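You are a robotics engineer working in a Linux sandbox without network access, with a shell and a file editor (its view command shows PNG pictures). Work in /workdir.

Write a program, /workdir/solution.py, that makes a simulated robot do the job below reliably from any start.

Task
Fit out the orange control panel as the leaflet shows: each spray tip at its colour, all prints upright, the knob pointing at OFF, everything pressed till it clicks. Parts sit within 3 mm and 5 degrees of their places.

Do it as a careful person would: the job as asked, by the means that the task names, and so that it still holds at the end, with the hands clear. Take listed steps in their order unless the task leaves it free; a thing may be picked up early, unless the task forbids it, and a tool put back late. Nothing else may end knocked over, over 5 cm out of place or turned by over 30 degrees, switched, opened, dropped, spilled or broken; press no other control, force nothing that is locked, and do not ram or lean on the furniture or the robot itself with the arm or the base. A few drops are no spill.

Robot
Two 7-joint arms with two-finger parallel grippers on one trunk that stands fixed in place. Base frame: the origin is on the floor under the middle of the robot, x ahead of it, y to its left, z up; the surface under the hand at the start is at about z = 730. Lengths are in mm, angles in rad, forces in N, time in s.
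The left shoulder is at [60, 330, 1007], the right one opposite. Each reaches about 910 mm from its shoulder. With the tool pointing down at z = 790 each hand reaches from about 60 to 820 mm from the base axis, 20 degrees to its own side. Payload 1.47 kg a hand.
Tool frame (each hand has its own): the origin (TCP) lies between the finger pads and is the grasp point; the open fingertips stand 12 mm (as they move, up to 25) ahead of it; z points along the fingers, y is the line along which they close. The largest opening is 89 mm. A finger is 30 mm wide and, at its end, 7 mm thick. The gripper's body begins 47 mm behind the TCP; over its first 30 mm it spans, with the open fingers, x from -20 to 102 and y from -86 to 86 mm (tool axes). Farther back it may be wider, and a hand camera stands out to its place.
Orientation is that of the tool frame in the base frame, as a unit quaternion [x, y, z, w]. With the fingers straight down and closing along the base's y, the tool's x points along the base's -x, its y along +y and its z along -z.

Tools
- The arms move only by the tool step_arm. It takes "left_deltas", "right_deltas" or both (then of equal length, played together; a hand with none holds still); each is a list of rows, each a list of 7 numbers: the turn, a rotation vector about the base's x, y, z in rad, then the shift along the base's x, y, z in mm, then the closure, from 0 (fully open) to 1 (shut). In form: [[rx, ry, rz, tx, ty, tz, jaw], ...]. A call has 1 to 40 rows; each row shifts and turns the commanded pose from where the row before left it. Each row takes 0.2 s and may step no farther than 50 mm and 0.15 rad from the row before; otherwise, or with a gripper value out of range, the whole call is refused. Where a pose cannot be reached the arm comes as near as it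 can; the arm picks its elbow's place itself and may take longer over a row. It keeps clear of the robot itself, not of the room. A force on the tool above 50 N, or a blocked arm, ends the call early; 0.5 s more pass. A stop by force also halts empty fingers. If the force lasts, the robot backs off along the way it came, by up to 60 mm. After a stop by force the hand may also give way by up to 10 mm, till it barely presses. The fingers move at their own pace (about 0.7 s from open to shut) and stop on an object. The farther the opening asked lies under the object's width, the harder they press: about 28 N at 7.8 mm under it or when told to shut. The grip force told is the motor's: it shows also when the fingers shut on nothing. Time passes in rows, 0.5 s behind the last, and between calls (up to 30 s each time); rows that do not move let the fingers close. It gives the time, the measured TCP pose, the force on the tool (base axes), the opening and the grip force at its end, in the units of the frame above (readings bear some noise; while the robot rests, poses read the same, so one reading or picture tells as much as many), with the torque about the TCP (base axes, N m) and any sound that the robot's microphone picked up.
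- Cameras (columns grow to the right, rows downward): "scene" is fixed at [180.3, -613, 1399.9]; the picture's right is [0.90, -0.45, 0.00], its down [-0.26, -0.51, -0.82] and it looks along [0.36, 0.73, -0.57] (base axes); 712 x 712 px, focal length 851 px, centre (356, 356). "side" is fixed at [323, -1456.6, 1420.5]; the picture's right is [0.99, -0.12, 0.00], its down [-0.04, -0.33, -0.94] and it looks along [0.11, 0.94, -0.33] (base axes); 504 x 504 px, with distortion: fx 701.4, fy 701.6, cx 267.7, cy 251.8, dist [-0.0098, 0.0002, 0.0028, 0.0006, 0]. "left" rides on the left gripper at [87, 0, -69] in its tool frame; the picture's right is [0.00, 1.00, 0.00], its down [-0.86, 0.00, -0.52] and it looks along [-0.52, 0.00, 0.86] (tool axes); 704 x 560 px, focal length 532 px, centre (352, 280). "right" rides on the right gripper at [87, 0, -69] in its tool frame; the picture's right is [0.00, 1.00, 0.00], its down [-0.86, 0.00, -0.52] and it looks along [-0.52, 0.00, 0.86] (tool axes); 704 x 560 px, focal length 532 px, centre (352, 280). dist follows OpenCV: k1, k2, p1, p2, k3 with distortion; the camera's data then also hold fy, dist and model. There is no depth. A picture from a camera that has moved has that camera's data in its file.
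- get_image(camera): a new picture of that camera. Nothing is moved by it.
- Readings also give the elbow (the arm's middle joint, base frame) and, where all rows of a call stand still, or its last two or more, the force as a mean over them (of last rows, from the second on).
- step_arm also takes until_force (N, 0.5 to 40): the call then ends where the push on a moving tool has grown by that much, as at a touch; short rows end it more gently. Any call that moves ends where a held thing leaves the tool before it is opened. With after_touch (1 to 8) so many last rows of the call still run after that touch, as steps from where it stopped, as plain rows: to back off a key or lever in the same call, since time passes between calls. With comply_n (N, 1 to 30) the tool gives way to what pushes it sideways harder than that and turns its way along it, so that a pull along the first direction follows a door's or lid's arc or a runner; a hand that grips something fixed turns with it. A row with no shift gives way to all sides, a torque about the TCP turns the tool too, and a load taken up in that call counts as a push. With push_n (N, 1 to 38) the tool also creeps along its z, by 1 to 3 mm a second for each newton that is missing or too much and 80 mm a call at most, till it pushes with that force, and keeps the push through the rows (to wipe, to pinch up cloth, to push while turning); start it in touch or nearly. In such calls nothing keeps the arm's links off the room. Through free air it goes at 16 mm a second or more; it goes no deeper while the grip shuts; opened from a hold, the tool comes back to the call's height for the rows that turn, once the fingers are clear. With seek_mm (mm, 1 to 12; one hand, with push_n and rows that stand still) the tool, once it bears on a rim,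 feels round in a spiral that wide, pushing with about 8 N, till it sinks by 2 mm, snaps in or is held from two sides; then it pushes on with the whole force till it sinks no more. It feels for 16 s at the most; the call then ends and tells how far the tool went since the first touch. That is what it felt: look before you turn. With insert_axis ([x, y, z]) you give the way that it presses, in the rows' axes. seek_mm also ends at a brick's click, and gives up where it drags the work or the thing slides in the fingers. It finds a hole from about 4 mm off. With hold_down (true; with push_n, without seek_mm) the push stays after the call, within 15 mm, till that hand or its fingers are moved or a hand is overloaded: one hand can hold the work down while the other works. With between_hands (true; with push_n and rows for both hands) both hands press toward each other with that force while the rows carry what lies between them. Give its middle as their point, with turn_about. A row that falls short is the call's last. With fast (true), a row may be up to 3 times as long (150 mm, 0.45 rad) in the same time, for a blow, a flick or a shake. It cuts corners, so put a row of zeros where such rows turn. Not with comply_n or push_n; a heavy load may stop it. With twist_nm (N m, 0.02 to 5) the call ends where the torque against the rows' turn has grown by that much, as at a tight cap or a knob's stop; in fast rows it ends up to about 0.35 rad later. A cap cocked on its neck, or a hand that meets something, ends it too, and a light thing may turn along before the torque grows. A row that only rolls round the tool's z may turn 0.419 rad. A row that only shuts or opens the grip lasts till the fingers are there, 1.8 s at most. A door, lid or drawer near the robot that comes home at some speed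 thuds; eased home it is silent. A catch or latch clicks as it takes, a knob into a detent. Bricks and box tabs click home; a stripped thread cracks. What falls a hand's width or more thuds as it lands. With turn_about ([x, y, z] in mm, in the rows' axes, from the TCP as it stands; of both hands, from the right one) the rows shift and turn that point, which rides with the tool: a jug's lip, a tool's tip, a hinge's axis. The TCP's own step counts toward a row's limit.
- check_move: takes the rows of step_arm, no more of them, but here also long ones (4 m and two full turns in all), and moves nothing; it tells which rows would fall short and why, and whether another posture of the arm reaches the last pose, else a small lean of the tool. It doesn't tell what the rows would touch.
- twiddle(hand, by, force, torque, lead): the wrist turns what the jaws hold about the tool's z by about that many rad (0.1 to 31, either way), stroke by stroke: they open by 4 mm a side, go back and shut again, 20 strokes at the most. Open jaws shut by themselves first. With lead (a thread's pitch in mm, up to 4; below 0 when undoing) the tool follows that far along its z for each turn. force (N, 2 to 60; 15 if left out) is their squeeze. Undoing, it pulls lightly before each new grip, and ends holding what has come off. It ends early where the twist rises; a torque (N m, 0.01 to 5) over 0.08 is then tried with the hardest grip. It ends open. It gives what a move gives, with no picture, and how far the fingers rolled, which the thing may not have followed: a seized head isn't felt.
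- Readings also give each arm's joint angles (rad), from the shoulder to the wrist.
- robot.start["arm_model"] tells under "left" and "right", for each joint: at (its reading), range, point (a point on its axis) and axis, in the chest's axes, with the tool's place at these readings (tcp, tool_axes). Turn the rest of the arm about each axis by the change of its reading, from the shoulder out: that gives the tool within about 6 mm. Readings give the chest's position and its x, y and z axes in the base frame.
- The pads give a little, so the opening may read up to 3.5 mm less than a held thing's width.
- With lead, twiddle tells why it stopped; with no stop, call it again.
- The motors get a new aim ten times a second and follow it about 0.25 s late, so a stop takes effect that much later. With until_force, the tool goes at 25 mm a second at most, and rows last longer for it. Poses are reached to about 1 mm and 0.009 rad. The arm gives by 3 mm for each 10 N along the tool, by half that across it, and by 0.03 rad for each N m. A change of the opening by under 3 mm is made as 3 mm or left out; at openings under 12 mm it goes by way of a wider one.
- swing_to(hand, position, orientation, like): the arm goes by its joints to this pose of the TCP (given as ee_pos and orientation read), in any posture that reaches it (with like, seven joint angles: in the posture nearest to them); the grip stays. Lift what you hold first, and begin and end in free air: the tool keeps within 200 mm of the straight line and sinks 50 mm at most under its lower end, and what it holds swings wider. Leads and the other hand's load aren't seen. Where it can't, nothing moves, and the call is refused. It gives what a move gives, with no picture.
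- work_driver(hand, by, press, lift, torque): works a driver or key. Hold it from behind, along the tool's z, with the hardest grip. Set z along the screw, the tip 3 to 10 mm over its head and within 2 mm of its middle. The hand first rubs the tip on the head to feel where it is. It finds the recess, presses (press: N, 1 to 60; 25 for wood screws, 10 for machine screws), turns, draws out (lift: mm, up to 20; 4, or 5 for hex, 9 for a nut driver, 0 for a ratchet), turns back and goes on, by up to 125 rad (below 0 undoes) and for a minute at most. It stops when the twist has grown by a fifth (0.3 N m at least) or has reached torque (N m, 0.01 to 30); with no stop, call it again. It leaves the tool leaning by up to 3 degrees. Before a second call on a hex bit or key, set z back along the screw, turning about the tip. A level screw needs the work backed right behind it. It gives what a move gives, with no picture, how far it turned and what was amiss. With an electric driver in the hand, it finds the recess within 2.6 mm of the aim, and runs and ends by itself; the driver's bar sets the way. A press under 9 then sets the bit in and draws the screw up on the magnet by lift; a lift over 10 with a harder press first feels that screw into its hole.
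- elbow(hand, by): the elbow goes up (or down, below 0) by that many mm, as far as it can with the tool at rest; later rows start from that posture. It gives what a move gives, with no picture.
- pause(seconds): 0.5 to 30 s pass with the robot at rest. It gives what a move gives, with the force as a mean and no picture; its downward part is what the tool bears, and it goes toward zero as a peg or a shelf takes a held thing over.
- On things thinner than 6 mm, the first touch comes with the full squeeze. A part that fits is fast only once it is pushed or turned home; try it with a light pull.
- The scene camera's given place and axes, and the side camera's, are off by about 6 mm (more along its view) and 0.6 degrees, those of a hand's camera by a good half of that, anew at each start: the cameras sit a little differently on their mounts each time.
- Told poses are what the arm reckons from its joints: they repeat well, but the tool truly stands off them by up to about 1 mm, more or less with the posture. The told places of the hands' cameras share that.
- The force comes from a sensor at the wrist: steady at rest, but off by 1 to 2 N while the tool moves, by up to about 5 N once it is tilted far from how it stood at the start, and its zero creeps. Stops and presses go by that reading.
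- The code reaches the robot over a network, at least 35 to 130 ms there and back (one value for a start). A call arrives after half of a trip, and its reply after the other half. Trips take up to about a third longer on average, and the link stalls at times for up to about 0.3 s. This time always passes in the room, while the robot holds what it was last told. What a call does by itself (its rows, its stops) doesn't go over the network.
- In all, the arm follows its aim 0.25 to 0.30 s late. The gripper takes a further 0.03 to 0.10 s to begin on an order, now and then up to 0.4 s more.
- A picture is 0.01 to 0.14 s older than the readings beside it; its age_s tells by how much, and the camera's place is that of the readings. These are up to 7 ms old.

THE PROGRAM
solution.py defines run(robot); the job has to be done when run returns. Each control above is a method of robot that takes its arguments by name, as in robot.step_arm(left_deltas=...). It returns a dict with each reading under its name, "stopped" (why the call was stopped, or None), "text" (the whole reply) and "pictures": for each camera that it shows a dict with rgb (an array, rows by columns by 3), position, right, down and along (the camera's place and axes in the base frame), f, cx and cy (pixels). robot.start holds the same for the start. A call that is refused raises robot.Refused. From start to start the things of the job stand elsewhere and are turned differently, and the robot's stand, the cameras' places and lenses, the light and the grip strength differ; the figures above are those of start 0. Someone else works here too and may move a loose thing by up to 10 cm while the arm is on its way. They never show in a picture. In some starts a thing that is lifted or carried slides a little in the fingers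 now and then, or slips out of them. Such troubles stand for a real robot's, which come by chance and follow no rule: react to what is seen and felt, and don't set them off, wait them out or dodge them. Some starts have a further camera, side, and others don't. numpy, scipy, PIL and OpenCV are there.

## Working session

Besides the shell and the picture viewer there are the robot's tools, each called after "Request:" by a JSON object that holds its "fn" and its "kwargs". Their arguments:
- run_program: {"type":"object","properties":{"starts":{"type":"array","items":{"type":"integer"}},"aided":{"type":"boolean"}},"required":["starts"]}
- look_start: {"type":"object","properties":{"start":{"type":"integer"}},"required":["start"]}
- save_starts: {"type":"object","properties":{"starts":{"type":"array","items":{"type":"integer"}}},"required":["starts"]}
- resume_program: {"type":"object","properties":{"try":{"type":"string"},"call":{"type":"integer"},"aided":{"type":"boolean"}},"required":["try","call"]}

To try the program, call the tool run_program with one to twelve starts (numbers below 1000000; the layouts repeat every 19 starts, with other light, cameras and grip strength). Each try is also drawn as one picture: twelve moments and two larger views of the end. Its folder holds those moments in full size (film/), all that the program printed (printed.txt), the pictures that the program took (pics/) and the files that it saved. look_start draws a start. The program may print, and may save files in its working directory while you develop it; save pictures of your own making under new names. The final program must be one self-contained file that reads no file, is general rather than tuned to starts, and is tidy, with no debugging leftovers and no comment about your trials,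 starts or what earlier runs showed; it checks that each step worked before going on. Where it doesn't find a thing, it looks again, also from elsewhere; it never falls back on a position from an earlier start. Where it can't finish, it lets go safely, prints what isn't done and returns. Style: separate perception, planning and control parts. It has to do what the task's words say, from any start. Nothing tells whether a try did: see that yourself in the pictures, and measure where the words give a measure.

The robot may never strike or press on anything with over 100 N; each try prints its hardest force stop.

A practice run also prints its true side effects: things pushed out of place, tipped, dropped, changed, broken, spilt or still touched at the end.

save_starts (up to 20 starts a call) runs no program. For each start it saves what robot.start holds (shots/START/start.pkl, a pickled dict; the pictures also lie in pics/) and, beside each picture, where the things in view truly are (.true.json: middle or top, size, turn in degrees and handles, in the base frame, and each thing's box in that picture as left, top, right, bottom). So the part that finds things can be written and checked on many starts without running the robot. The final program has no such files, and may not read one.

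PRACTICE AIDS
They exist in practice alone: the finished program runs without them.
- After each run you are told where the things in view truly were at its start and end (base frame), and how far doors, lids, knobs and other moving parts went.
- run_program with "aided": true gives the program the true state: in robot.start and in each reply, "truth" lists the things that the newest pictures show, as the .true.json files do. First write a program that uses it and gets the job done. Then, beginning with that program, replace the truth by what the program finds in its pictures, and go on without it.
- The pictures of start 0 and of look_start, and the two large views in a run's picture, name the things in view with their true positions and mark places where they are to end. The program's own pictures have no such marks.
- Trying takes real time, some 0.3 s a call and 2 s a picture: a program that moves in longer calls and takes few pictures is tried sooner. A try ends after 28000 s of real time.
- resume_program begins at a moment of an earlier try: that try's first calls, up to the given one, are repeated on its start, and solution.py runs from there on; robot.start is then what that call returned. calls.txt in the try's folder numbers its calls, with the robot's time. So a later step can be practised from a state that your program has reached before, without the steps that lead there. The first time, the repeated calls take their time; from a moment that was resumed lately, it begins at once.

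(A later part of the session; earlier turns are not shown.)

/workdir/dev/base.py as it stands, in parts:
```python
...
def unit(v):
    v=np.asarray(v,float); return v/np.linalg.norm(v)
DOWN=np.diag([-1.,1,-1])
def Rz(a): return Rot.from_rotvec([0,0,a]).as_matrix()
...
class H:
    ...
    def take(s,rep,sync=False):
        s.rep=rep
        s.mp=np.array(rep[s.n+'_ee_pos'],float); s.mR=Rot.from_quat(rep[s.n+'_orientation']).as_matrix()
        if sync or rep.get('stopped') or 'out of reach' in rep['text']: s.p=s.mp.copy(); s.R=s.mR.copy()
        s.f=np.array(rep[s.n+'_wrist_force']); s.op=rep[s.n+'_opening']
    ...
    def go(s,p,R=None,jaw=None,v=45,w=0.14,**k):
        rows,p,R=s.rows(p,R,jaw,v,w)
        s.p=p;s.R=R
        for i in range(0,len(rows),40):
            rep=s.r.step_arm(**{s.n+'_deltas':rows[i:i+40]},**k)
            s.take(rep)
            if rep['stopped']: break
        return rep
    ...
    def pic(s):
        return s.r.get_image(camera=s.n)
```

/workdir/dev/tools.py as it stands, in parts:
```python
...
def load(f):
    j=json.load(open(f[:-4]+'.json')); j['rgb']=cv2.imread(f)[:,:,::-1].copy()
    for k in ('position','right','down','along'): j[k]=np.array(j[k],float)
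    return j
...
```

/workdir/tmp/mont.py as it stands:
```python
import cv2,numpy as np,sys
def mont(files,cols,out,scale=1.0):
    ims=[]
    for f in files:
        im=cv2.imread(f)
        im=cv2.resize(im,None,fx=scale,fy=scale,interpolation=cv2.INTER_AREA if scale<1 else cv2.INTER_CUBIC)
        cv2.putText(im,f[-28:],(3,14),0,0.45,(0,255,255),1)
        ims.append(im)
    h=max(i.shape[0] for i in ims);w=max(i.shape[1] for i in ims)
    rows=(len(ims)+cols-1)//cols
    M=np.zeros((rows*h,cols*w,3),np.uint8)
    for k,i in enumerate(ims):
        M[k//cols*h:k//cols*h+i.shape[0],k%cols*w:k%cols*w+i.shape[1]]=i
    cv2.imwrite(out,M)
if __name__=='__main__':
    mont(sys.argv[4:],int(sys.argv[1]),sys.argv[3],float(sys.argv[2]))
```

View /workdir/tmp/m1.jpg

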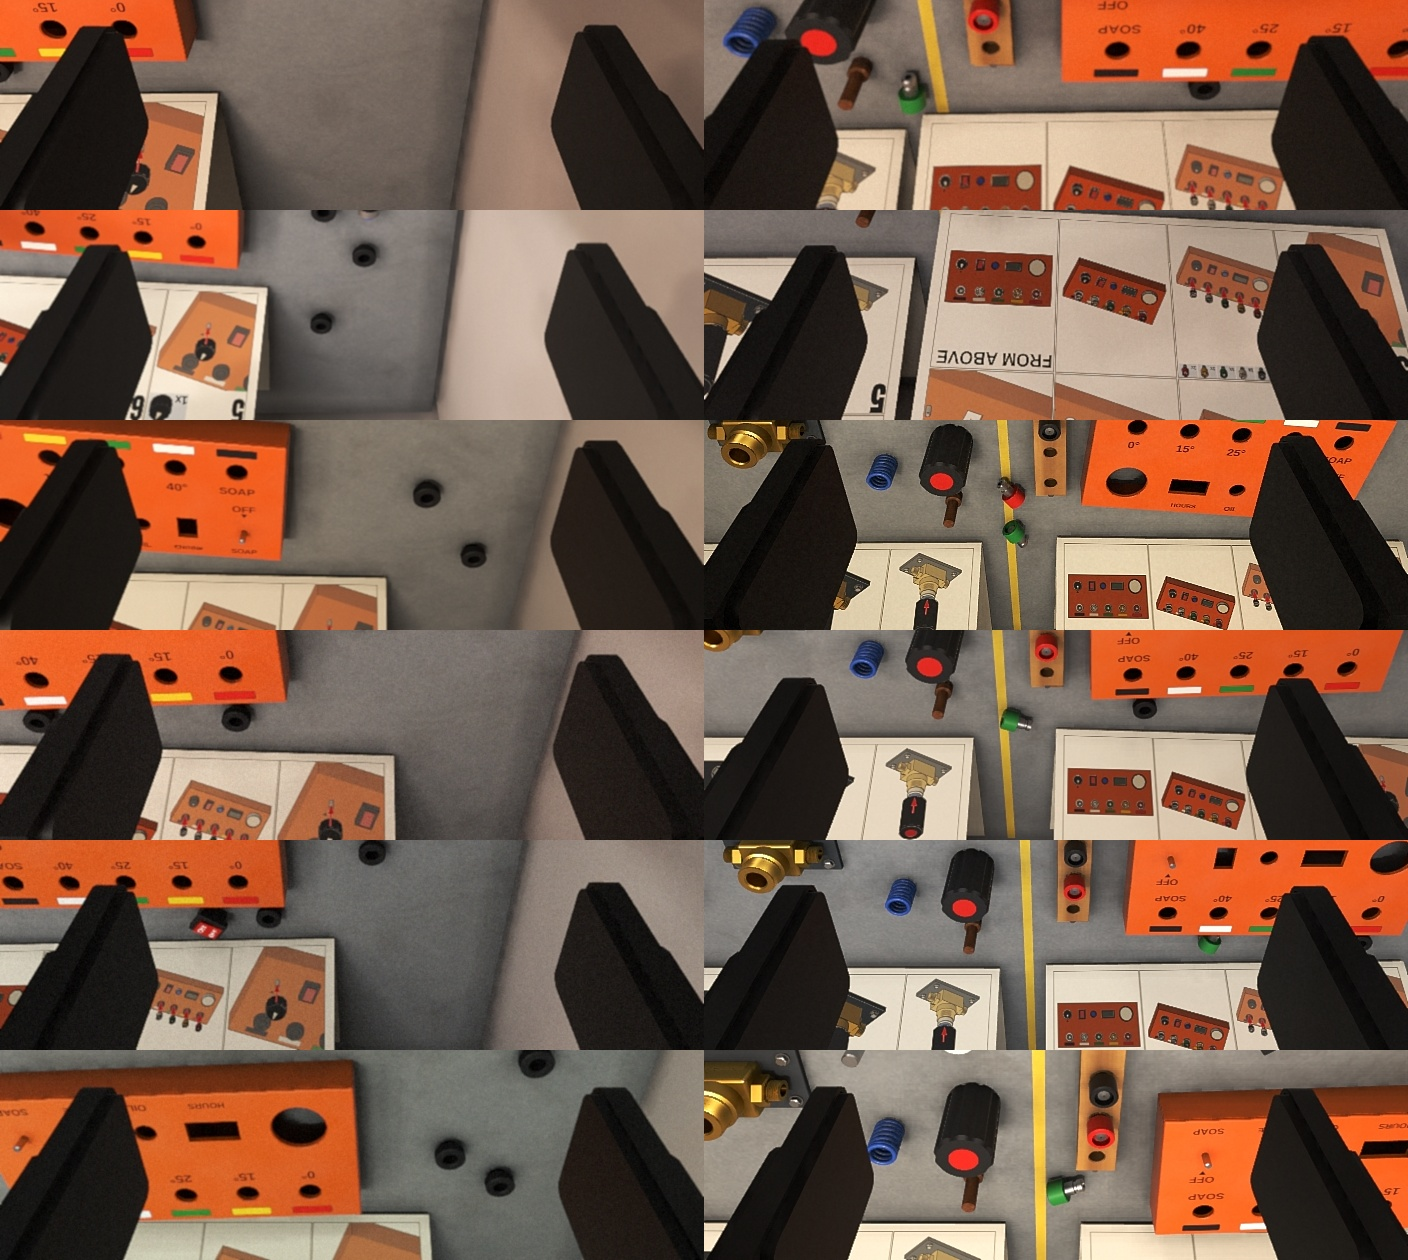

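```bash
cd /workdir; cat > dev/kin0.py <<'E'
class Kin:
    def __init__(s,m,chest):
        s.at=np.array(m['at']); s.rng=np.array(m['range']); s.pt=np.array(m['point'])+chest; s.ax=np.array([unit(a) for a in m['axis']])
        s.tcp=np.array(m['tcp'])+chest; s.R=Rot.from_matrix(np.array(m['tool_axes']).T).as_matrix()
        s.K=np.array([np.cross(np.eye(3),a) for a in s.ax])
    def fk(s,q):
        n=len(q); R=np.tile(np.eye(3),(n,1,1)); t=np.zeros((n,3)); P=[];A=[]
        for i in range(7):
            p=R@s.pt[i]+t; P.append(p); A.append(R@s.ax[i])
            d=(q[:,i]-s.at[i])[:,None,None]
            R=R@(np.eye(3)+np.sin(d)*s.K[i]+(1-np.cos(d))*(s.K[i]@s.K[i])); t=p-R@s.pt[i]
        return R@s.tcp+t,R@s.R,np.stack(P,1),np.stack(A,1)
    def ik(s,p,R,j3=0.):
        n=len(p); q=np.tile([0,0.3,j3,1.7,0,1.0,0],(n,1)).astype(float)
        d=p-s.pt[0]; q[:,0]=np.arctan2(d[:,1],d[:,0])*s.ax[0,2]
        _,R0,_,A=s.fk(q)
        q[:,6]=Rot.from_matrix(R@R0.transpose(0,2,1)).as_rotvec()[:,2]*np.sign(A[:,6,2])
        for it in range(40):
            p0,R0,P,A=s.fk(q)
            e=np.hstack([(p-p0)/300,Rot.from_matrix(R@R0.transpose(0,2,1)).as_rotvec()])
            J=np.concatenate([np.cross(A,p0[:,None]-P)/300,A],2).transpose(0,2,1); J[:,:,2]=0
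            dq=(J.transpose(0,2,1)@np.linalg.solve(J@J.transpose(0,2,1)+1e-3*np.eye(6),e[...,None]))[...,0]
            q+=dq*np.minimum(1,0.4/np.abs(dq).max(1,keepdims=True).clip(1e-9))
            q[:,6]=(q[:,6]+np.pi)%(2*np.pi)-np.pi
        return q,np.abs(e).max(1)
def quat(R): return [float(x) for x in Rot.from_matrix(R).as_quat()]
def swing(h,p,R,j3=0.):
    k=Kin(h.r.start['arm_model'][h.n],np.array([0,0,1007.]))
    q,e=k.ik(np.array([p],float),R[None],j3)
    if abs(q[0,6])>2.8:
        c=[k.ik(np.array([p],float),R[None],j) for j in (-0.6,0.6)]
        q,e=min(c,key=lambda x:abs(x[0][0,6]))
    t0=h.rep['time']
    rep=h.r.swing_to(hand=h.n,position=[float(x) for x in p],orientation=quat(R),like=[float(x) for x in q[0]])
    h.take(rep,True)
    print('swing',h.n,np.round(q[0],2),round(e[0],4),'->',rep[h.n+'_joint angles'],'err',np.round(h.mp-p,1),np.round(Rot.from_matrix(h.mR@R.T).as_rotvec(),3),'t',round(rep['time']-t0,1),rep['stopped'],extra(rep))
    h.go(p,R)
    return rep
def extra(rep):
    return [l for l in rep['text'].split('\n') if not (l.startswith(('left_','right_','time','chest')) or 'joints allow' in l)]
def tipz(op): return 11.85+np.sqrt(55**2-(op/2-8.6)**2)-42.04
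def jaw(op): return float(np.clip(1-(op-0.5)/88.8,0,1))
def panel_pt(c,yaw,u,v,z=764.): return np.array([c[0],c[1],0])+Rz(np.radians(yaw))@np.array([u,v,z])
def creep(h,dz,step,fmax,tag=''):
    f0=h.f.copy(); out=[]
    for i in range(int(dz/step)):
        rep=h.go(h.p+[0,0,-step]); f=h.f-f0
        ex=extra(rep)
        out.append(f"{h.mp[2]:.1f}:{f[2]:.0f}"+(f"({f[0]:.0f},{f[1]:.0f})" if np.hypot(f[0],f[1])>2 else '')+(str(ex) if ex else ''))
        if f[2]>fmax or rep['stopped']: break
    print(tag,'op',h.op,' '.join(out))
E
cat dev/base.py dev/kin0.py > solution.py; cat >> solution.py <<'E'
def run(robot):
    R=H(robot,'right'); L=H(robot,'left')
    swing(R,[330,-400,1000],DOWN@Rz(0)); 
    PC=(620,115);PY=-90
    def do(h,name,xy,yaw_pick,ztop,width,depth,uv,yaw_place,stem):
        Rp=Rz(np.radians(yaw_pick))@DOWN; Rq=Rz(np.radians(yaw_place))@DOWN
        swing(h,[xy[0],xy[1],880],Rp)
        z=ztop-depth+tipz(width)
        h.go([xy[0],xy[1],z+35],Rp,jaw=jaw(width+14)); h.go(h.p); h.pic()
        h.go([xy[0],xy[1],z],v=15)
        rep=h.go(h.p,jaw=jaw(width-7)); rep=h.go(h.p); print(name,'grip',h.op,rep[h.n+'_gripper_force'],h.f,extra(rep))
        h.go([xy[0],xy[1],880]); h.go(h.p); h.pic()
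        t=panel_pt(PC,PY,*uv)
        swing(h,[t[0],t[1],880],Rq)
        z0=z+34  # bottom of part at the panel top
        h.go([t[0],t[1],z0+stem+8]); h.go(h.p); h.pic()
        h.go([t[0],t[1],z0+stem+2]);
        print('flush at',round(z0,1),'tip on panel at',round(764+tipz(width),1))
        creep(h,40,0.8,33,name); h.pic()
        h.go(h.mp,jaw=jaw(width+8)); rep=h.go(h.p); print(extra(rep))
        h.go(h.p+[0,0,40]); h.go(h.p,jaw=1.0); h.go(h.p); h.pic()
        h.go([t[0],t[1],764+24.2+ztop-730+stem],v=20); rep=h.go([t[0],t[1],764+24.2],until_force=2)
        creep(h,20,0.8,36,name+' press')
        h.go([t[0],t[1],880],jaw=0)
    do(L,'grommet',(402,286),0,745,26,4,(-104,40),0,0)
    do(L,'gauge',(474,122),89,757,50,6,(-102,-34),-90,0)
    do(L,'rocker',(493,299),122+90-180,758,24,5,(58,-34),-90+90-180,0)
    do(L,'knob',(486,201),-45+90,749,32,12,(110,-34),0,12)
    do(L,'meter',(472,13),162-180,755,26,5,(-36,-34),-90-180,0)
    swing(L,[300,380,1000],DOWN)
    swing(R,[629,-85,880],DOWN)
    R.go([629,-85,767-10+24.7+35],jaw=jaw(34)); R.pic(); R.go([629,-85,767-10+24.7],v=15); R.go(R.p,jaw=jaw(15)); R.go(R.p); print('tip',R.op)
    R.go([629,-85,880]); R.go(R.p); R.pic()
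    swing(R,[430,-50,880],DOWN); R.go([430,-60,730+23+24.7+1]); R.go(R.p); R.pic()
    R.go([430,-60,880]); swing(R,[629,-85,880],DOWN); R.go([629,-85,805]); creep(R,30,1,10,'rack'); R.go(R.mp,jaw=jaw(34)); R.go(R.p); R.go([629,-85,900])
E
```

```text
(no output)
```

Request:
{"fn": "run_program", "kwargs": {"starts": [0], "aided": true}}

```text
start 0: the program ran to its end; ended at 492 s after 560 calls; force stops 0; side effects: none; picture: runs/004_start0/film.png
truly, at the start (base frame, mm): control panel middle [620.0, 115.0, 753.0], turned -90.0 degrees; grommet middle [398.0, -16.0, 737.0], turned 142.0 degrees; red spray tip middle [629.0, -85.0, 750.0], turned -90.0 degrees; grommet middle [402.0, 286.0, 737.0], turned -139.0 degrees; yellow spray tip middle [430.0, -126.0, 741.0], turned 36.0 degrees; grommet middle [723.0, 89.0, 737.0], turned -174.0 degrees; green spray tip middle [726.0, -155.0, 741.0], turned -180.0 degrees; grommet middle [402.0, 151.0, 737.0], turned 76.0 degrees; white spray tip middle [528.0, -122.0, 741.0], turned -113.0 degrees; grommet middle [329.0, 312.0, 737.0], turned 113.0 degrees; black spray tip middle [567.0, -153.0, 741.0], turned 63.0 degrees; pressure gauge middle [474.0, 122.0, 743.0], turned 89.0 degrees; hour meter middle [472.0, 13.0, 742.0], turned 162.0 degrees; blue indicator middle [538.0, 411.0, 741.0], turned 89.0 degrees; rocker unit middle [493.0, 299.0, 744.0], turned 122.0 degrees; soap knob middle [486.0, 201.0, 739.0], turned -45.0 degrees
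truly, at the end (base frame, mm): control panel middle [624.0, 110.0, 753.0], turned -90.0 degrees; grommet middle [398.0, -16.0, 737.0], turned 142.0 degrees; red spray tip middle [629.0, -84.0, 750.0], turned -89.0 degrees; grommet middle [664.0, 214.0, 765.0], turned -139.0 degrees; yellow spray tip middle [430.0, -126.0, 741.0], turned 36.0 degrees; grommet middle [723.0, 89.0, 737.0], turned -174.0 degrees; green spray tip middle [726.0, -155.0, 741.0], turned -180.0 degrees; grommet middle [402.0, 151.0, 737.0], turned 76.0 degrees; white spray tip middle [528.0, -122.0, 741.0], turned -113.0 degrees; grommet middle [329.0, 312.0, 737.0], turned 113.0 degrees; black spray tip middle [567.0, -153.0, 741.0], turned 63.0 degrees; pressure gauge middle [592.0, 211.0, 771.0], turned -86.0 degrees; hour meter middle [591.0, 145.0, 769.0], turned -90.0 degrees; blue indicator middle [538.0, 411.0, 741.0], turned 89.0 degrees; rocker unit middle [493.0, 300.0, 744.0], turned 122.0 degrees; soap knob middle [575.0, 1.0, 780.0], turned -101.0 degrees
.002 0.002] t 1.7 None ['hardest press of base, trunk or arm so far: 52 N', 'stops so far: 1']
rack op 22.1 803.9:0['hardest press of base, trunk or arm so far: 52 N', 'stops so far: 1'] 802.7:0['hardest press of base, trunk or arm so far: 52 N', 'stops so far: 1'] 802.3:0['hardest press of base, trunk or arm so far: 52 N', 'stops so far: 1'] 801.9:0['hardest press of base, trunk or arm so far: 52 N', 'stops so far: 1'] 800.3:0['hardest press of base, trunk or arm so far: 52 N', 'stops so far: 1'] 799.3:0['hardest press of base, trunk or arm so far: 52 N', 'stops so far: 1'] 798.1:0['hardest press of base, trunk or arm so far: 52 N', 'stops so far: 1'] 797.0:0['hardest press of base, trunk or arm so far: 52 N', 'stops so far: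 1'] 796.1:0['hardest press of base, trunk or arm so far: 52 N', 'stops so far: 1'] 794.8:0['hardest press of base, trunk or arm so far: 52 N', 'stops so far: 1'] 794.8:0['hardest press of base, trunk or arm so far: 52 N', 'stops so far: 1'] 793.6:0['hardest press of base, trunk or arm so far: 52 N', 'stops so far: 1'] 792.3:0['hardest press of base, trunk or arm so far: 52 N', 'stops so far: 1'] 791.1:0['hardest press of base, trunk or arm so far: 52 N', 'stops so far: 1'] 790.2:0['hardest press of base, trunk or arm so far: 52 N', 'stops so far: 1'] 788.9:0['hardest press of base, trunk or arm so far: 52 N', 'stops so far: 1'] 787.8:0['hardest press of base, trunk or arm so far: 52 N', 'stops so far: 1'] 787.7:1['hardest press of base, trunk or arm so far: 52 N', 'stops so far: 1'] 786.7:0['hardest press of base, trunk or arm so far: 52 N', 'stops so far: 1'] 785.5:0['hardest press of base, trunk or arm so far: 52 N', 'stops so far: 1'] 784.5:0['hardest press of base, trunk or arm so far: 52 N', 'stops so far: 1'] 783.4:0['hardest press of base, trunk or arm so far: 52 N', 'stops so far: 1'] 782.0:0['hardest press of base, trunk or arm so far: 52 N', 'stops so far: 1'] 781.8:2['hardest press of base, trunk or arm so far: 52 N', 'stops so far: 1'] 781.8:3['hardest press of base, trunk or arm so far: 52 N', 'stops so far: 1'] 781.8:5['hardest press of base, trunk or arm so far: 52 N', 'stops so far: 1'] 781.6:6(-2,-1)['hardest press of base, trunk or arm so far: 52 N', 'stops so far: 1'] 781.6:8(-3,-2)['hardest press of base, trunk or arm so far: 52 N', 'stops so far: 1'] 781.6:8['hardest press of base, trunk or arm so far: 52 N', 'stops so far: 1'] 781.6:10(-2,-1)['hardest press of base, trunk or arm so far: 52 N', 'stops so far: 1']
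```

```bash
cd /workdir; cat runs/004_start0/printed.txt | cut -c1-900; ls runs/004_start0/pics/*.png | xargs -n1 basename | tr '\n' ' '
```

```text
swing right [-1.07 -0.88  0.6   2.52  0.46  1.43  2.41] 0.0 -> [-1.059, -0.878, 0.592, 2.519, 0.45, 1.422, 2.416] err [0.1 0.2 0.2] [ 0.    -0.004  0.002] t 6.3 None []
swing left [ 0.73 -0.35 -0.6   2.61 -0.26  0.85 -2.81] 0.0 -> [0.408, -0.325, -0.323, 2.569, -0.157, 0.866, -2.332] err [12.9 18.6 18.2] [ 0.008 -0.026  0.607] t 14.3 stopped (left hand): the arm was blocked (forearm on something outside); the commanded pose is now the measured one ['the left forearm leant on something, up to 52 N', 'hardest press of base, trunk or arm so far: 52 N', 'stops so far: 1', 'stopped (left hand): the arm was blocked (forearm on something outside); the commanded pose is now the measured one']
grommet grip 21.2 6.9 [-1.   0.4  3.1] ['hardest press of base, trunk or arm so far: 52 N', 'stops so far: 1']
swing left [-0.27  0.63  0.6   1.52 -0.38  1.1  -2.73] 0.0 -> [-0.271, 0.634, 0.595, 1.525, -0.38, 1.101, -2.735] err [-0.5  0.  -0.4] [ 0.     0.    -0.004] t 2.3 None ['hardest press of base, trunk or arm so far: 52 N', 'stops so far: 1']
flush at 799.6 tip on panel at 788.6
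grommet op 26.0 801.0:0['hardest press of base, trunk or arm so far: 52 N', 'stops so far: 1'] 800.0:0['hardest press of base, trunk or arm so far: 52 N', 'stops so far: 1'] 799.8:0['hardest press of base, trunk or arm so far: 52 N', 'stops so far: 1'] 798.6:0['hardest press of base, trunk or arm so far: 52 N', 'stops so far: 1'] 798.6:2['hardest press of base, trunk or arm so far: 52 N', 'stops so far: 1'] 797.2:0['hardest press of base, trunk or arm so far: 52 N', 'stops so far: 1'] 796.5:0['hardest press of base, trunk or arm so far: 52 N', 'stops so far: 1'] 795.5:0['hardest press of base, trunk or arm so far: 52 N', 'stops so far: 1'] 794.8:1['hardest press of base, trunk or arm so far: 52 N', 'stops so far: 1'] 794.8:2['hardest press of base, trunk or arm so far: 52 N', 'stops so far: 1'] 794.7:4['hardest press of base, trunk or arm so far: 52 N', 'stops so far: 1'] 794.7:4['hardes
['hardest press of base, trunk or arm so far: 52 N', 'stops so far: 1']
grommet press op 0.0 797.8:2['hardest press of base, trunk or arm so far: 52 N', 'stops so far: 1'] 797.8:3['hardest press of base, trunk or arm so far: 52 N', 'stops so far: 1'] 797.8:3['hardest press of base, trunk or arm so far: 52 N', 'stops so far: 1'] 797.8:4['hardest press of base, trunk or arm so far: 52 N', 'stops so far: 1'] 797.8:6['hardest press of base, trunk or arm so far: 52 N', 'stops so far: 1'] 797.7:7['hardest press of base, trunk or arm so far: 52 N', 'stops so far: 1'] 797.7:9(-3,1)['hardest press of base, trunk or arm so far: 52 N', 'stops so far: 1'] 797.7:9(-3,1)['hardest press of base, trunk or arm so far: 52 N', 'stops so far: 1'] 797.7:11(-4,1)['hardest press of base, trunk or arm so far: 52 N', 'stops so far: 1'] 797.4:11(-3,1)['hardest press of base, trunk or arm so far: 52 N', 'stops so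 far: 1'] 797.4:13(-4,1)['hardest press of base, trunk or arm so far: 52 
swing left [ 0.47  0.09  0.    2.2   0.    0.85 -1.12] 0.0 -> [0.41, 0.086, 0.056, 2.204, -0.007, 0.846, -1.117] err [-0.2  0.2  0.3] [-0.003 -0.003  0.   ] t 2.6 None ['hardest press of base, trunk or arm so far: 52 N', 'stops so far: 1']
gauge grip 49.9 21.5 [-0.4  0.   0. ] ['hardest press of base, trunk or arm so far: 52 N', 'stops so far: 1']
swing left [0.21 0.32 0.   1.89 0.   0.93 1.78] 0.0 -> [0.258, 0.318, -0.051, 1.892, 0.019, 0.935, 1.765] err [-0.4 -0.2 -0.4] [ 0.001  0.004 -0.006] t 4.2 None ['hardest press of base, trunk or arm so far: 52 N', 'stops so far: 1']
flush at 807.3 tip on panel at 786.3
gauge op 50.8 808.3:0['hardest press of base, trunk or arm so far: 52 N', 'stops so far: 1'] 808.5:0['hardest press of base, trunk or arm so far: 52 N', 'stops so far: 1'] 807.1:0['hardest press of base, trunk or arm so far: 52 N', 'stops so far: 1'] 807.0:0['hardest press of base, trunk or arm so far: 52 N', 'stops so far: 1'] 806.9:3['hardest press of base, trunk or arm so far: 52 N', 'stops so far: 1'] 806.9:5['hardest press of base, trunk or arm so far: 52 N', 'stops so far: 1'] 806.9:5['hardest press of base, trunk or arm so far: 52 N', 'stops so far: 1'] 806.8:7(-2,1)['hardest press of base, trunk or arm so far: 52 N', 'stops so far: 1'] 806.8:9(-3,1)['hardest press of base, trunk or arm so far: 52 N', 'stops so far: 1'] 806.8:11(-4,1)['hardest press of base, trunk or arm so far: 52 N', 'stops so far: 1'] 806.8:12(-3,0)['hardest press of base, trunk or arm so far: 52 N', 'stops so 
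['hardest press of base, trunk or arm so far: 52 N', 'stops so far: 1']
gauge press op 0.0 813.3:0['hardest press of base, trunk or arm so far: 52 N', 'stops so far: 1'] 813.2:2['hardest press of base, trunk or arm so far: 52 N', 'stops so far: 1'] 813.1:4['hardest press of base, trunk or arm so far: 52 N', 'stops so far: 1'] 813.0:6['hardest press of base, trunk or arm so far: 52 N', 'stops so far: 1'] 813.0:6['hardest press of base, trunk or arm so far: 52 N', 'stops so far: 1'] 812.9:7['hardest press of base, trunk or arm so far: 52 N', 'stops so far: 1'] 812.9:8(-2,0)['hardest press of base, trunk or arm so far: 52 N', 'stops so far: 1'] 812.8:10(-3,0)['hardest press of base, trunk or arm so far: 52 N', 'stops so far: 1'] 812.8:10(-3,0)['hardest press of base, trunk or arm so far: 52 N', 'stops so far: 1'] 812.6:12(-4,0)['hardest press of base, trunk or arm so far: 52 N', 'stops so far: 1'] 812.4:13(-4,0)['hardest press of base, trunk or arm so far: 52 N
swing left [ 0.07  0.    0.    2.31  0.    0.83 -2.51] 0.0 -> [-0.051, 0.0, 0.122, 2.309, 0.0, 0.833, -2.513] err [ 0.3 -0.1  0.4] [-0.002 -0.001  0.001] t 5.6 None ['hardest press of base, trunk or arm so far: 52 N', 'stops so far: 1']
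rocker grip 16.8 0.0 [-0.7 -0.1  3.5] ['hardest press of base, trunk or arm so far: 52 N', 'stops so far: 1']
swing left [0.48 0.49 0.   1.63 0.   1.02 0.48] 0.0 -> [0.483, 0.489, -0.005, 1.635, 0.002, 1.016, 0.475] err [0.1 0.1 0.4] [ 0.    -0.004 -0.002] t 4.2 None ['hardest press of base, trunk or arm so far: 52 N', 'stops so far: 1']
flush at 811.7 tip on panel at 788.7
rocker op 17.2 812.5:0['hardest press of base, trunk or arm so far: 52 N', 'stops so far: 1'] 811.2:0['hardest press of base, trunk or arm so far: 52 N', 'stops so far: 1'] 811.3:0['hardest press of base, trunk or arm so far: 52 N', 'stops so far: 1'] 810.5:0['hardest press of base, trunk or arm so far: 52 N', 'stops so far: 1'] 809.0:0['hardest press of base, trunk or arm so far: 52 N', 'stops so far: 1'] 808.0:0['hardest press of base, trunk or arm so far: 52 N', 'stops so far: 1'] 808.1:0['hardest press of base, trunk or arm so far: 52 N', 'stops so far: 1'] 807.1:0['hardest press of base, trunk or arm so far: 52 N', 'stops so far: 1'] 806.0:0['hardest press of base, trunk or arm so far: 52 N', 'stops so far: 1'] 804.8:0['hardest press of base, trunk or arm so far: 52 N', 'stops so far: 1'] 804.9:0['hardest press of base, trunk or arm so far: 52 N', 'stops so far: 1'] 803.8:0['hardest
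['hardest press of base, trunk or arm so far: 52 N', 'stops so far: 1']
rocker press op 0.0 788.2:2['hardest press of base, trunk or arm so far: 52 N', 'stops so far: 1'] 788.2:4['hardest press of base, trunk or arm so far: 52 N', 'stops so far: 1'] 788.2:4['hardest press of base, trunk or arm so far: 52 N', 'stops so far: 1'] 788.2:6(-2,1)['hardest press of base, trunk or arm so far: 52 N', 'stops so far: 1'] 788.2:8(-3,2)['hardest press of base, trunk or arm so far: 52 N', 'stops so far: 1'] 788.2:9(-3,2)['hardest press of base, trunk or arm so far: 52 N', 'stops so far: 1'] 788.2:9(-3,2)['hardest press of base, trunk or arm so far: 52 N', 'stops so far: 1'] 788.2:11(-4,2)['hardest press of base, trunk or arm so far: 52 N', 'stops so far: 1'] 788.2:12(-3,2)['hardest press of base, trunk or arm so far: 52 N', 'stops so far: 1'] 788.2:14(-4,2)['hardest press of base, trunk or arm so far: 52 N', 'stops so far: 1'] 788.2:15(-5,3)['hardest press of base, trunk 
swing left [ 0.29  0.03  0.    2.27  0.    0.84 -2.06] 0.0 -> [0.194, 0.033, 0.099, 2.271, 0.0, 0.838, -2.063] err [-0.6  0.4 -0.1] [-0.004  0.     0.   ] t 3.6 None ['hardest press of base, trunk or arm so far: 52 N', 'stops so far: 1']
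knob grip 31.5 21.8 [-0.5 -0.1 -0.1] ['hardest press of base, trunk or arm so far: 52 N', 'stops so far: 1']
swing left [ 0.55  0.58  0.    1.49  0.    1.07 -2.59] 0.0 -> [0.567, 0.583, -0.019, 1.487, 0.009, 1.072, -2.594] err [ 0.4 -0.2 -0.1] [ 0.002 -0.002 -0.002] t 1.9 None ['hardest press of base, trunk or arm so far: 52 N', 'stops so far: 1']
flush at 795.3 tip on panel at 788.3
knob op 31.3 808.8:0['hardest press of base, trunk or arm so far: 52 N', 'stops so far: 1'] 807.7:0['hardest press of base, trunk or arm so far: 52 N', 'stops so far: 1'] 807.7:2['hardest press of base, trunk or arm so far: 52 N', 'stops so far: 1'] 807.6:3['hardest press of base, trunk or arm so far: 52 N', 'stops so far: 1'] 807.6:4['hardest press of base, trunk or arm so far: 52 N', 'stops so far: 1'] 807.6:6['hardest press of base, trunk or arm so far: 52 N', 'stops so far: 1'] 807.6:7['hardest press of base, trunk or arm so far: 52 N', 'stops so far: 1'] 807.6:7['hardest press of base, trunk or arm so far: 52 N', 'stops so far: 1'] 807.6:8['hardest press of base, trunk or arm so far: 52 N', 'stops so far: 1'] 807.6:10(-2,1)['hardest press of base, trunk or arm so far: 52 N', 'stops so far: 1'] 807.6:12(-3,2)['hardest press of base, trunk or arm so far: 52 N', 'stops so far: 1'] 807.
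['hardest press of base, trunk or arm so far: 52 N', 'stops so far: 1']
knob press op 0.0 821.8:1['hardest press of base, trunk or arm so far: 52 N', 'stops so far: 1'] 821.2:2['hardest press of base, trunk or arm so far: 52 N', 'stops so far: 1'] 821.2:2['hardest press of base, trunk or arm so far: 52 N', 'stops so far: 1'] 821.2:4['hardest press of base, trunk or arm so far: 52 N', 'stops so far: 1'] 821.1:5['hardest press of base, trunk or arm so far: 52 N', 'stops so far: 1'] 821.1:7['hardest press of base, trunk or arm so far: 52 N', 'stops so far: 1'] 821.1:7['hardest press of base, trunk or arm so far: 52 N', 'stops so far: 1'] 821.1:8['hardest press of base, trunk or arm so far: 52 N', 'stops so far: 1'] 821.2:9['hardest press of base, trunk or arm so far: 52 N', 'stops so far: 1'] 821.2:10['hardest press of base, trunk or arm so far: 52 N', 'stops so far: 1'] 821.1:10['hardest press of base, trunk or arm so far: 52 N', 'stops so far: 1'] 821.4:11['h
swing left [ 0.1   0.31  0.6   1.97 -0.22  0.92 -2.65] 0.0 -> [0.096, 0.311, 0.604, 1.97, -0.218, 0.923, -2.648] err [-0.3  0.4 -0.1] [ 0.     0.    -0.001] t 1.5 None ['hardest press of base, trunk or arm so far: 52 N', 'stops so far: 1']
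meter grip 26.0 22.0 [-0.6  0.  -0.2] ['hardest press of base, trunk or arm so far: 52 N', 'stops so far: 1']
swing left [ 0.33  0.37  0.    1.81  0.    0.96 -1.24] 0.0 -> [0.311, 0.374, 0.021, 1.81, -0.009, 0.96, -1.236] err [ 0.2 -0.3  0. ] [ 0.001  0.001 -0.   ] t 2.5 None ['hardest press of base, trunk or arm so far: 52 N', 'stops so far: 1']
flush at 808.6 tip on panel at 788.6
meter op 26.0 809.4:-0['hardest press of base, trunk or arm so far: 52 N', 'stops so far: 1'] 809.4:-0['hardest press of base, trunk or arm so far: 52 N', 'stops so far: 1'] 808.4:0['hardest press of base, trunk or arm so far: 52 N', 'stops so far: 1'] 808.4:2['hardest press of base, trunk or arm so far: 52 N', 'stops so far: 1'] 808.4:4['hardest press of base, trunk or arm so far: 52 N', 'stops so far: 1'] 808.4:4['hardest press of base, trunk or arm so far: 52 N', 'stops so far: 1'] 808.3:6(-2,0)['hardest press of base, trunk or arm so far: 52 N', 'stops so far: 1'] 808.3:7['hardest press of base, trunk or arm so far: 52 N', 'stops so far: 1'] 808.3:9(-2,0)['hardest press of base, trunk or arm so far: 52 N', 'stops so far: 1'] 808.3:10(-3,0)['hardest press of base, trunk or arm so far: 52 N', 'stops so far: 1'] 808.3:10(-3,0)['hardest press of base, trunk or arm so far: 52 N', 'stops s
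['hardest press of base, trunk or arm so far: 52 N', 'stops so far: 1']
meter press op 0.0 813.5:2['hardest press of base, trunk or arm so far: 52 N', 'stops so far: 1'] 813.4:4['hardest press of base, trunk or arm so far: 52 N', 'stops so far: 1'] 813.4:4['hardest press of base, trunk or arm so far: 52 N', 'stops so far: 1'] 813.4:6(-2,1)['hardest press of base, trunk or arm so far: 52 N', 'stops so far: 1'] 813.4:7(-3,1)['hardest press of base, trunk or arm so far: 52 N', 'stops so far: 1'] 813.3:9(-4,1)['hardest press of base, trunk or arm so far: 52 N', 'stops so far: 1'] 813.3:9(-4,1)['hardest press of base, trunk or arm so far: 52 N', 'stops so far: 1'] 813.3:10(-4,1)['hardest press of base, trunk or arm so far: 52 N', 'stops so far: 1'] 813.1:11(-3,0)['hardest press of base, trunk or arm so far: 52 N', 'stops so far: 1'] 813.1:12(-3,1)['hardest press of base, trunk or arm so far: 52 N', 'stops so far: 1'] 813.1:12(-3,1)['hardest press of base, trunk o
swing left [-1.11 -1.07  0.6   2.58  0.52  1.56  2.34] 0.0 -> [-1.082, -1.058, 0.585, 2.581, 0.503, 1.541, 2.356] err [-0.2  0.3  0.1] [-0.002 -0.002  0.   ] t 4.8 None ['hardest press of base, trunk or arm so far: 52 N', 'stops so far: 1']
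swing right [ 0.41  0.59  0.    1.48  0.    1.07 -2.74] 0.0 -> [0.405, 0.585, 0.002, 1.485, -0.002, 1.072, -2.737] err [-0.2  0.4  0.1] [ 0.    -0.002  0.004] t 440.5 None ['hardest press of base, trunk or arm so far: 52 N', 'stops so far: 1']
tip 22.1
swing right [ 0.65  0.09  0.    2.2   0.    0.85 -2.49] 0.0 -> [0.541, 0.091, 0.108, 2.199, -0.012, 0.853, -2.487] err [-0.7 -0.1  0.1] [0.    0.002 0.002] t 1.8 None ['hardest press of base, trunk or arm so far: 52 N', 'stops so far: 1']
swing right [ 0.41  0.59  0.    1.48  0.    1.07 -2.74] 0.0 -> [0.401, 0.586, 0.005, 1.482, -0.002, 1.073, -2.737] err [ 0.7 -0.7 -0.2] [0.    0.002 0.002] t 1.7 None ['hardest press of base, trunk or arm so far: 52 N', 'stops so far: 1']
rack op 22.1 803.9:0['hardest press of base, trunk or arm so far: 52 N', 'stops so far: 1'] 802.7:0['hardest press of base, trunk or arm so far: 52 N', 'stops so far: 1'] 802.3:0['hardest press of base, trunk or arm so far: 52 N', 'stops so far: 1'] 801.9:0['hardest press of base, trunk or arm so far: 52 N', 'stops so far: 1'] 800.3:0['hardest press of base, trunk or arm so far: 52 N', 'stops so far: 1'] 799.3:0['hardest press of base, trunk or arm so far: 52 N', 'stops so far: 1'] 798.1:0['hardest press of base, trunk or arm so far: 52 N', 'stops so far: 1'] 797.0:0['hardest press of base, trunk or arm so far: 52 N', 'stops so far: 1'] 796.1:0['hardest press of base, trunk or arm so far: 52 N', 'stops so far: 1'] 794.8:0['hardest press of base, trunk or arm so far: 52 N', 'stops so far: 1'] 794.8:0['hardest press of base, trunk or arm so far: 52 N', 'stops so far: 1'] 793.6:0['hardest p
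000_left.png 000_right.png 000_scene.png 000_side.png 009_left.png 016_left.png 022_left.png 075_left.png 082_left.png 120_left.png 127_left.png 133_left.png 191_left.png 197_left.png 233_left.png 240_left.png 246_left.png 301_left.png 307_left.png 343_left.png 349_left.png 354_left.png 409_left.png 415_left.png 449_left.png 456_left.png 461_left.png 515_left.png 521_left.png 557_right.png 563_right.png 568_right.png 
```

```bash
cd /workdir; sed -i "s/'time','chest'/'time','chest','hardest','stops so'/" dev/kin0.py; sed -e "s/\['hardest press of base, trunk or arm so far: 52 N', 'stops so far: 1'\]//g" -e "s/, 'hardest press of base, trunk or arm so far: 52 N', 'stops so far: 1'//g" -e "s/([-0-9]*,[-0-9]*)//g" runs/004_start0/printed.txt | grep -v swing | grep -E "^(grommet|gauge|knob|meter) (op|press)|^flush" | cut -c1-700;  python3 tmp/mont.py 4 0.65 tmp/m1.jpg runs/004_start0/pics/{009,016,022,082,127,133,191,197,343,349,354,415,456,461,521}_left.png runs/004_start0/pics/557_right.png
```

```text
flush at 799.6 tip on panel at 788.6
grommet op 26.0 801.0:0 800.0:0 799.8:0 798.6:0 798.6:2 797.2:0 796.5:0 795.5:0 794.8:1 794.8:2 794.7:4 794.7:4 794.7:6 794.7:8 794.7:8 794.7:8 794.7:10 794.7:12 794.6:13 794.2:14 794.2:14 794.1:16 793.7:16 793.5:16 792.9:16 791.8:16 791.5:16 790.8:16 789.8:16 789.1:17 789.1:18 789.1:20 789.1:20 789.1:21 789.1:23 789.1:24 789.1:26 789.1:26 789.1:27 789.1:28 789.1:30 789.1:32 789.1:32 789.0:33
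grommet press op 0.0 797.8:2 797.8:3 797.8:3 797.8:4 797.8:6 797.7:7 797.7:9 797.7:9 797.7:11 797.4:11 797.4:13 797.4:13 797.4:14 797.4:16 797.3:18 796.5:18['heard: snap'] 796.5:18 796.5:20 796.7:21 796.6:22 796.6:23 796.6:22 796.6:24 796.5:26 796.5:27
flush at 807.3 tip on panel at 786.3
gauge op 50.8 808.3:0 808.5:0 807.1:0 807.0:0 806.9:3 806.9:5 806.9:5 806.8:7 806.8:9 806.8:11 806.8:12 806.8:12 806.8:14 806.5:14 806.2:15 805.8:16 805.8:16 805.4:17 805.0:18 804.6:18 804.4:19 803.8:19 803.6:20 803.4:20 802.9:21 802.8:22 799.1:14 798.9:15 798.1:15 797.0:14 793.2:12 793.2:12 793.2:12 793.2:14 793.1:16 793.1:18 793.1:20 793.0:20 790.3:18 790.3:19 790.3:20 790.3:22 790.3:24 790.3:24 790.2:26 790.1:28 790.0:29 789.9:29 789.5:30 789.1:31
gauge press op 0.0 813.3:0 813.2:2 813.1:4 813.0:6 813.0:6 812.9:7 812.9:8 812.8:10 812.8:10 812.6:12 812.4:13 812.4:13 812.1:15 812.0:16 811.9:18 811.9:18 811.8:20 811.6:21 811.6:21 811.5:22 811.5:24 811.4:26 811.3:26 811.1:27 811.0:29
flush at 811.7 tip on panel at 788.7
flush at 795.3 tip on panel at 788.3
knob op 31.3 808.8:0 807.7:0 807.7:2 807.6:3 807.6:4 807.6:6 807.6:7 807.6:7 807.6:8 807.6:10 807.6:12 807.6:13 807.6:13 807.6:14 807.2:15 806.3:15 806.3:15 806.2:17 805.7:17 805.0:17 803.3:17 802.9:16 802.8:19 802.8:18 799.8:15 799.8:17 799.7:19 799.6:19 799.6:19 799.6:21 799.1:22 798.3:22 797.7:22 796.1:20 796.1:21 796.0:23 796.0:24 795.6:25 795.5:25 795.1:26 794.2:25 793.6:25 793.3:25 792.5:26 791.8:25 789.1:22 789.1:24 789.1:25 789.1:27 789.1:27
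knob press op 0.0 821.8:1 821.2:2 821.2:2 821.2:4 821.1:5 821.1:7 821.1:7 821.1:8 821.2:9 821.2:10 821.1:10 821.4:11 821.0:12 821.0:14 821.0:14 820.9:15 820.7:15 820.5:16 820.5:16 820.6:17 820.4:18 820.4:18 819.9:18 819.6:18 818.8:19
flush at 808.6 tip on panel at 788.6
meter op 26.0 809.4:-0 809.4:-0 808.4:0 808.4:2 808.4:4 808.4:4 808.3:6 808.3:7 808.3:9 808.3:10 808.3:10 808.3:12 808.2:14 808.1:15 808.0:15 807.7:16 807.3:16 807.2:18 807.2:18 807.2:20 807.0:20 806.9:21 806.9:21 806.9:23 806.8:25 806.8:27 806.7:26 806.2:28 805.1:28 804.6:28 803.4:28 802.7:28 801.8:28 794.4:14 791.5:11 790.5:10 790.5:12 790.5:14 790.4:16 790.4:16 790.4:18 790.4:20 790.4:21 790.4:21 790.3:23 790.3:25 790.3:27 789.7:28 789.5:28 789.5:30
meter press op 0.0 813.5:2 813.4:4 813.4:4 813.4:6 813.4:7 813.3:9 813.3:9 813.3:10 813.1:11 813.1:12 813.1:12 813.1:14 813.0:16 813.0:17 813.0:18 812.9:19 812.6:19 812.6:20 812.6:22 812.5:24 812.5:25 812.5:25 812.5:26 812.4:28 812.4:29
```

View /workdir/tmp/m1.jpg

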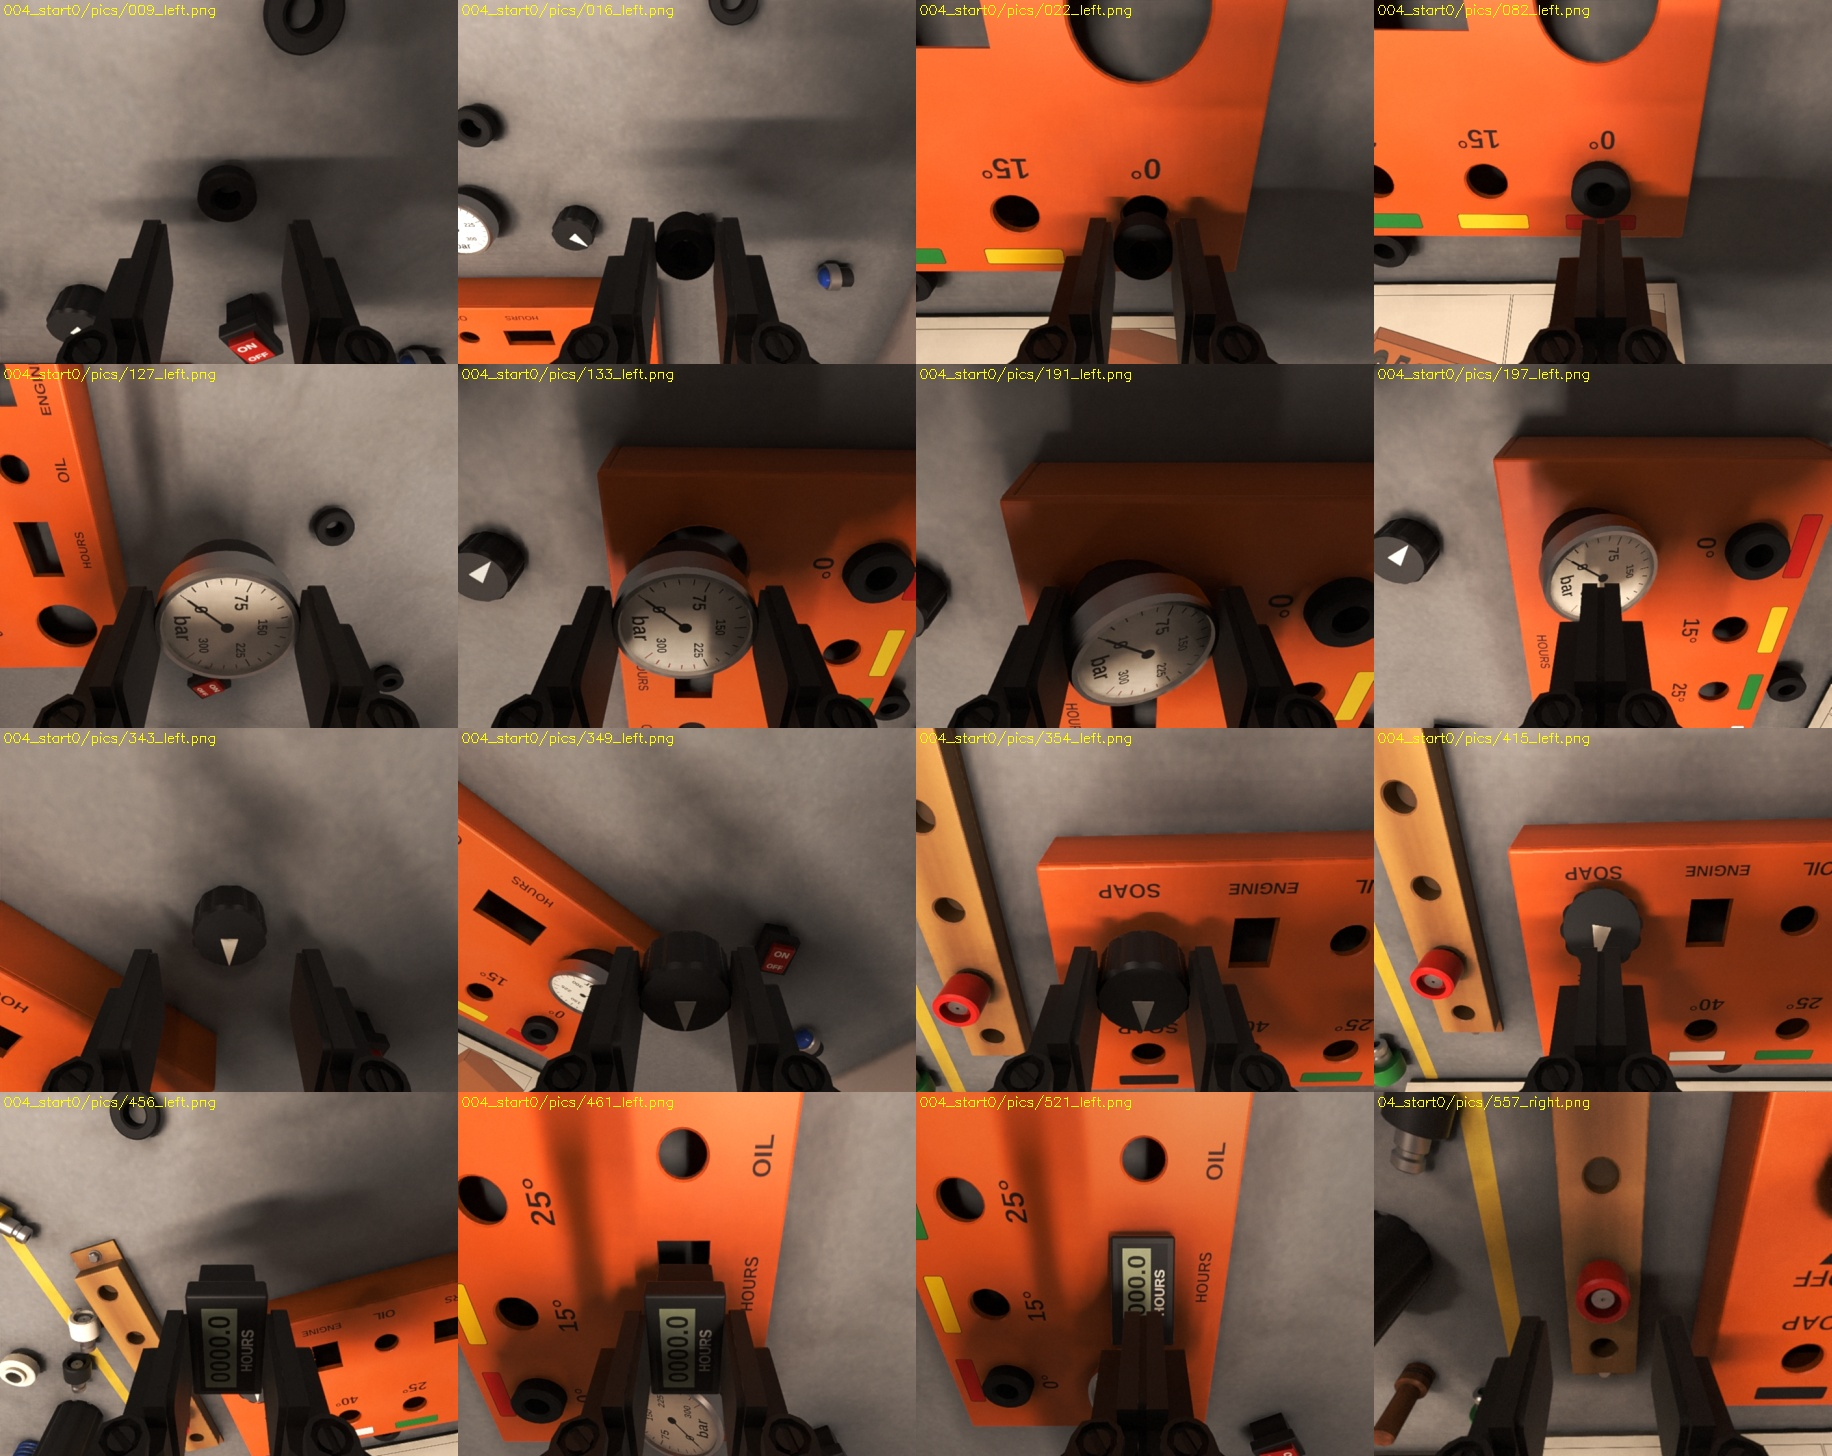

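```bash
cd /workdir; cat dev/base.py dev/kin0.py > tmp/lib0.py; python3 - <<'E'
import sys; sys.path.insert(0,'tmp')
from lib0 import *
np.set_printoptions(suppress=True,linewidth=200,precision=1)
d=pickle.load(open('shots/0/start.pkl','rb'))
k=Kin(d['arm_model']['left'],np.array([0,0,1007.]))
p,R,P,A=k.fk(np.array([[0.408, -0.325, -0.323, 2.569, -0.157, 0.866, -2.332]]))
print(p,P)
for h in ('left','right'):
  k=Kin(d['arm_model'][h],np.array([0,0,1007.]))
  p,R,P,A=k.fk(np.zeros((1,7))); print(p,R,P,A)
E
cat tmp/lib0.py > solution.py; cat >> solution.py <<'E'
def run(robot):
    R=H(robot,'right'); L=H(robot,'left')
    R.go([400,-250,1000]); 
    swing(L,[600,200,850],Rz(-1.5)@DOWN)
    p0=L.p.copy()
    for ax in (0,1,2):
        o=[]
        for s in [0.2]*12+[-0.2]*12:
            d=np.zeros(3); d[ax]=s
            rep=L.go(L.p+d); o.append(str(np.round(L.mp-p0,1).tolist()).replace(' ',''))
        print(ax,' '.join(o))
    rng=np.random.default_rng(0)
    for i in range(6):
        t=p0+rng.normal(0,5,3); L.go(t); o=[]
        for j in range(8):
            e=t-L.mp; o.append(str(np.round(e,1).tolist()).replace(' ',''))
            L.go(L.p+0.7*e)
        print('servo',' '.join(o))
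    for i in range(4):
        rep=L.go(L.p+[1,0,0]); print(rep['left_joint angles'],L.mp,rep['left_orientation'])
        rep=robot.pause(seconds=0.5); print(rep['left_joint angles'],rep['left_ee_pos'],rep['left_orientation'])
    L.go([450,300,900])
    rep=robot.swing_to(hand='left',position=[415,305,898],orientation=quat(Rz(0.6)@DOWN),like=[0.408, -0.325, -0.323, 2.569, -0.157, 0.866, -2.332]); print(extra(rep),rep['left_joint angles'])
    robot.get_image(camera='side'); robot.get_image(camera='scene')
E
```

```text
[[414.7 304.9 898.3]] [[[  60.   330.  1007. ]
  [  60.   330.  1007. ]
  [ -25.9  367.1 1284.6]
  [  24.   363.7 1300.6]
  [ 334.4  316.2 1143.5]
  [ 334.4  316.2 1143.5]
  [ 411.2  302.6 1048. ]]]
[[ -41.1  330.  1889.3]] [[[-1.  0. -0.]
  [-0. -1. -0.]
  [-0. -0.  1.]]] [[[  60.   330.  1007. ]
  [  60.   330.  1007. ]
  [  60.   329.9 1300. ]
  [ 112.5  330.  1300. ]
  [  34.9  329.9 1642.5]
  [  34.9  329.9 1642.5]
  [ -41.   330.  1739.5]]] [[[ 0.  0. -1.]
  [-0.  1.  0.]
  [ 0.  0. -1.]
  [-0.  1.  0.]
  [ 0.  0. -1.]
  [-0.  1.  0.]
  [ 0.  0. -1.]]]
[[ -41.1 -330.  1889.3]] [[[-1. -0.  0.]
  [ 0. -1. -0.]
  [ 0. -0.  1.]]] [[[  60.  -330.  1007. ]
  [  60.  -330.  1007. ]
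  [  60.  -330.  1300. ]
  [ 112.5 -330.  1300. ]
  [  35.  -330.  1642.5]
  [  35.  -330.  1642.5]
  [ -41.  -330.  1739.5]]] [[[ 0.  0.  1.]
  [ 0.  1.  0.]
  [ 0. -0.  1.]
  [ 0.  1.  0.]
  [ 0. -0.  1.]
  [ 0.  1.  0.]
  [ 0. -0.  1.]]]
```

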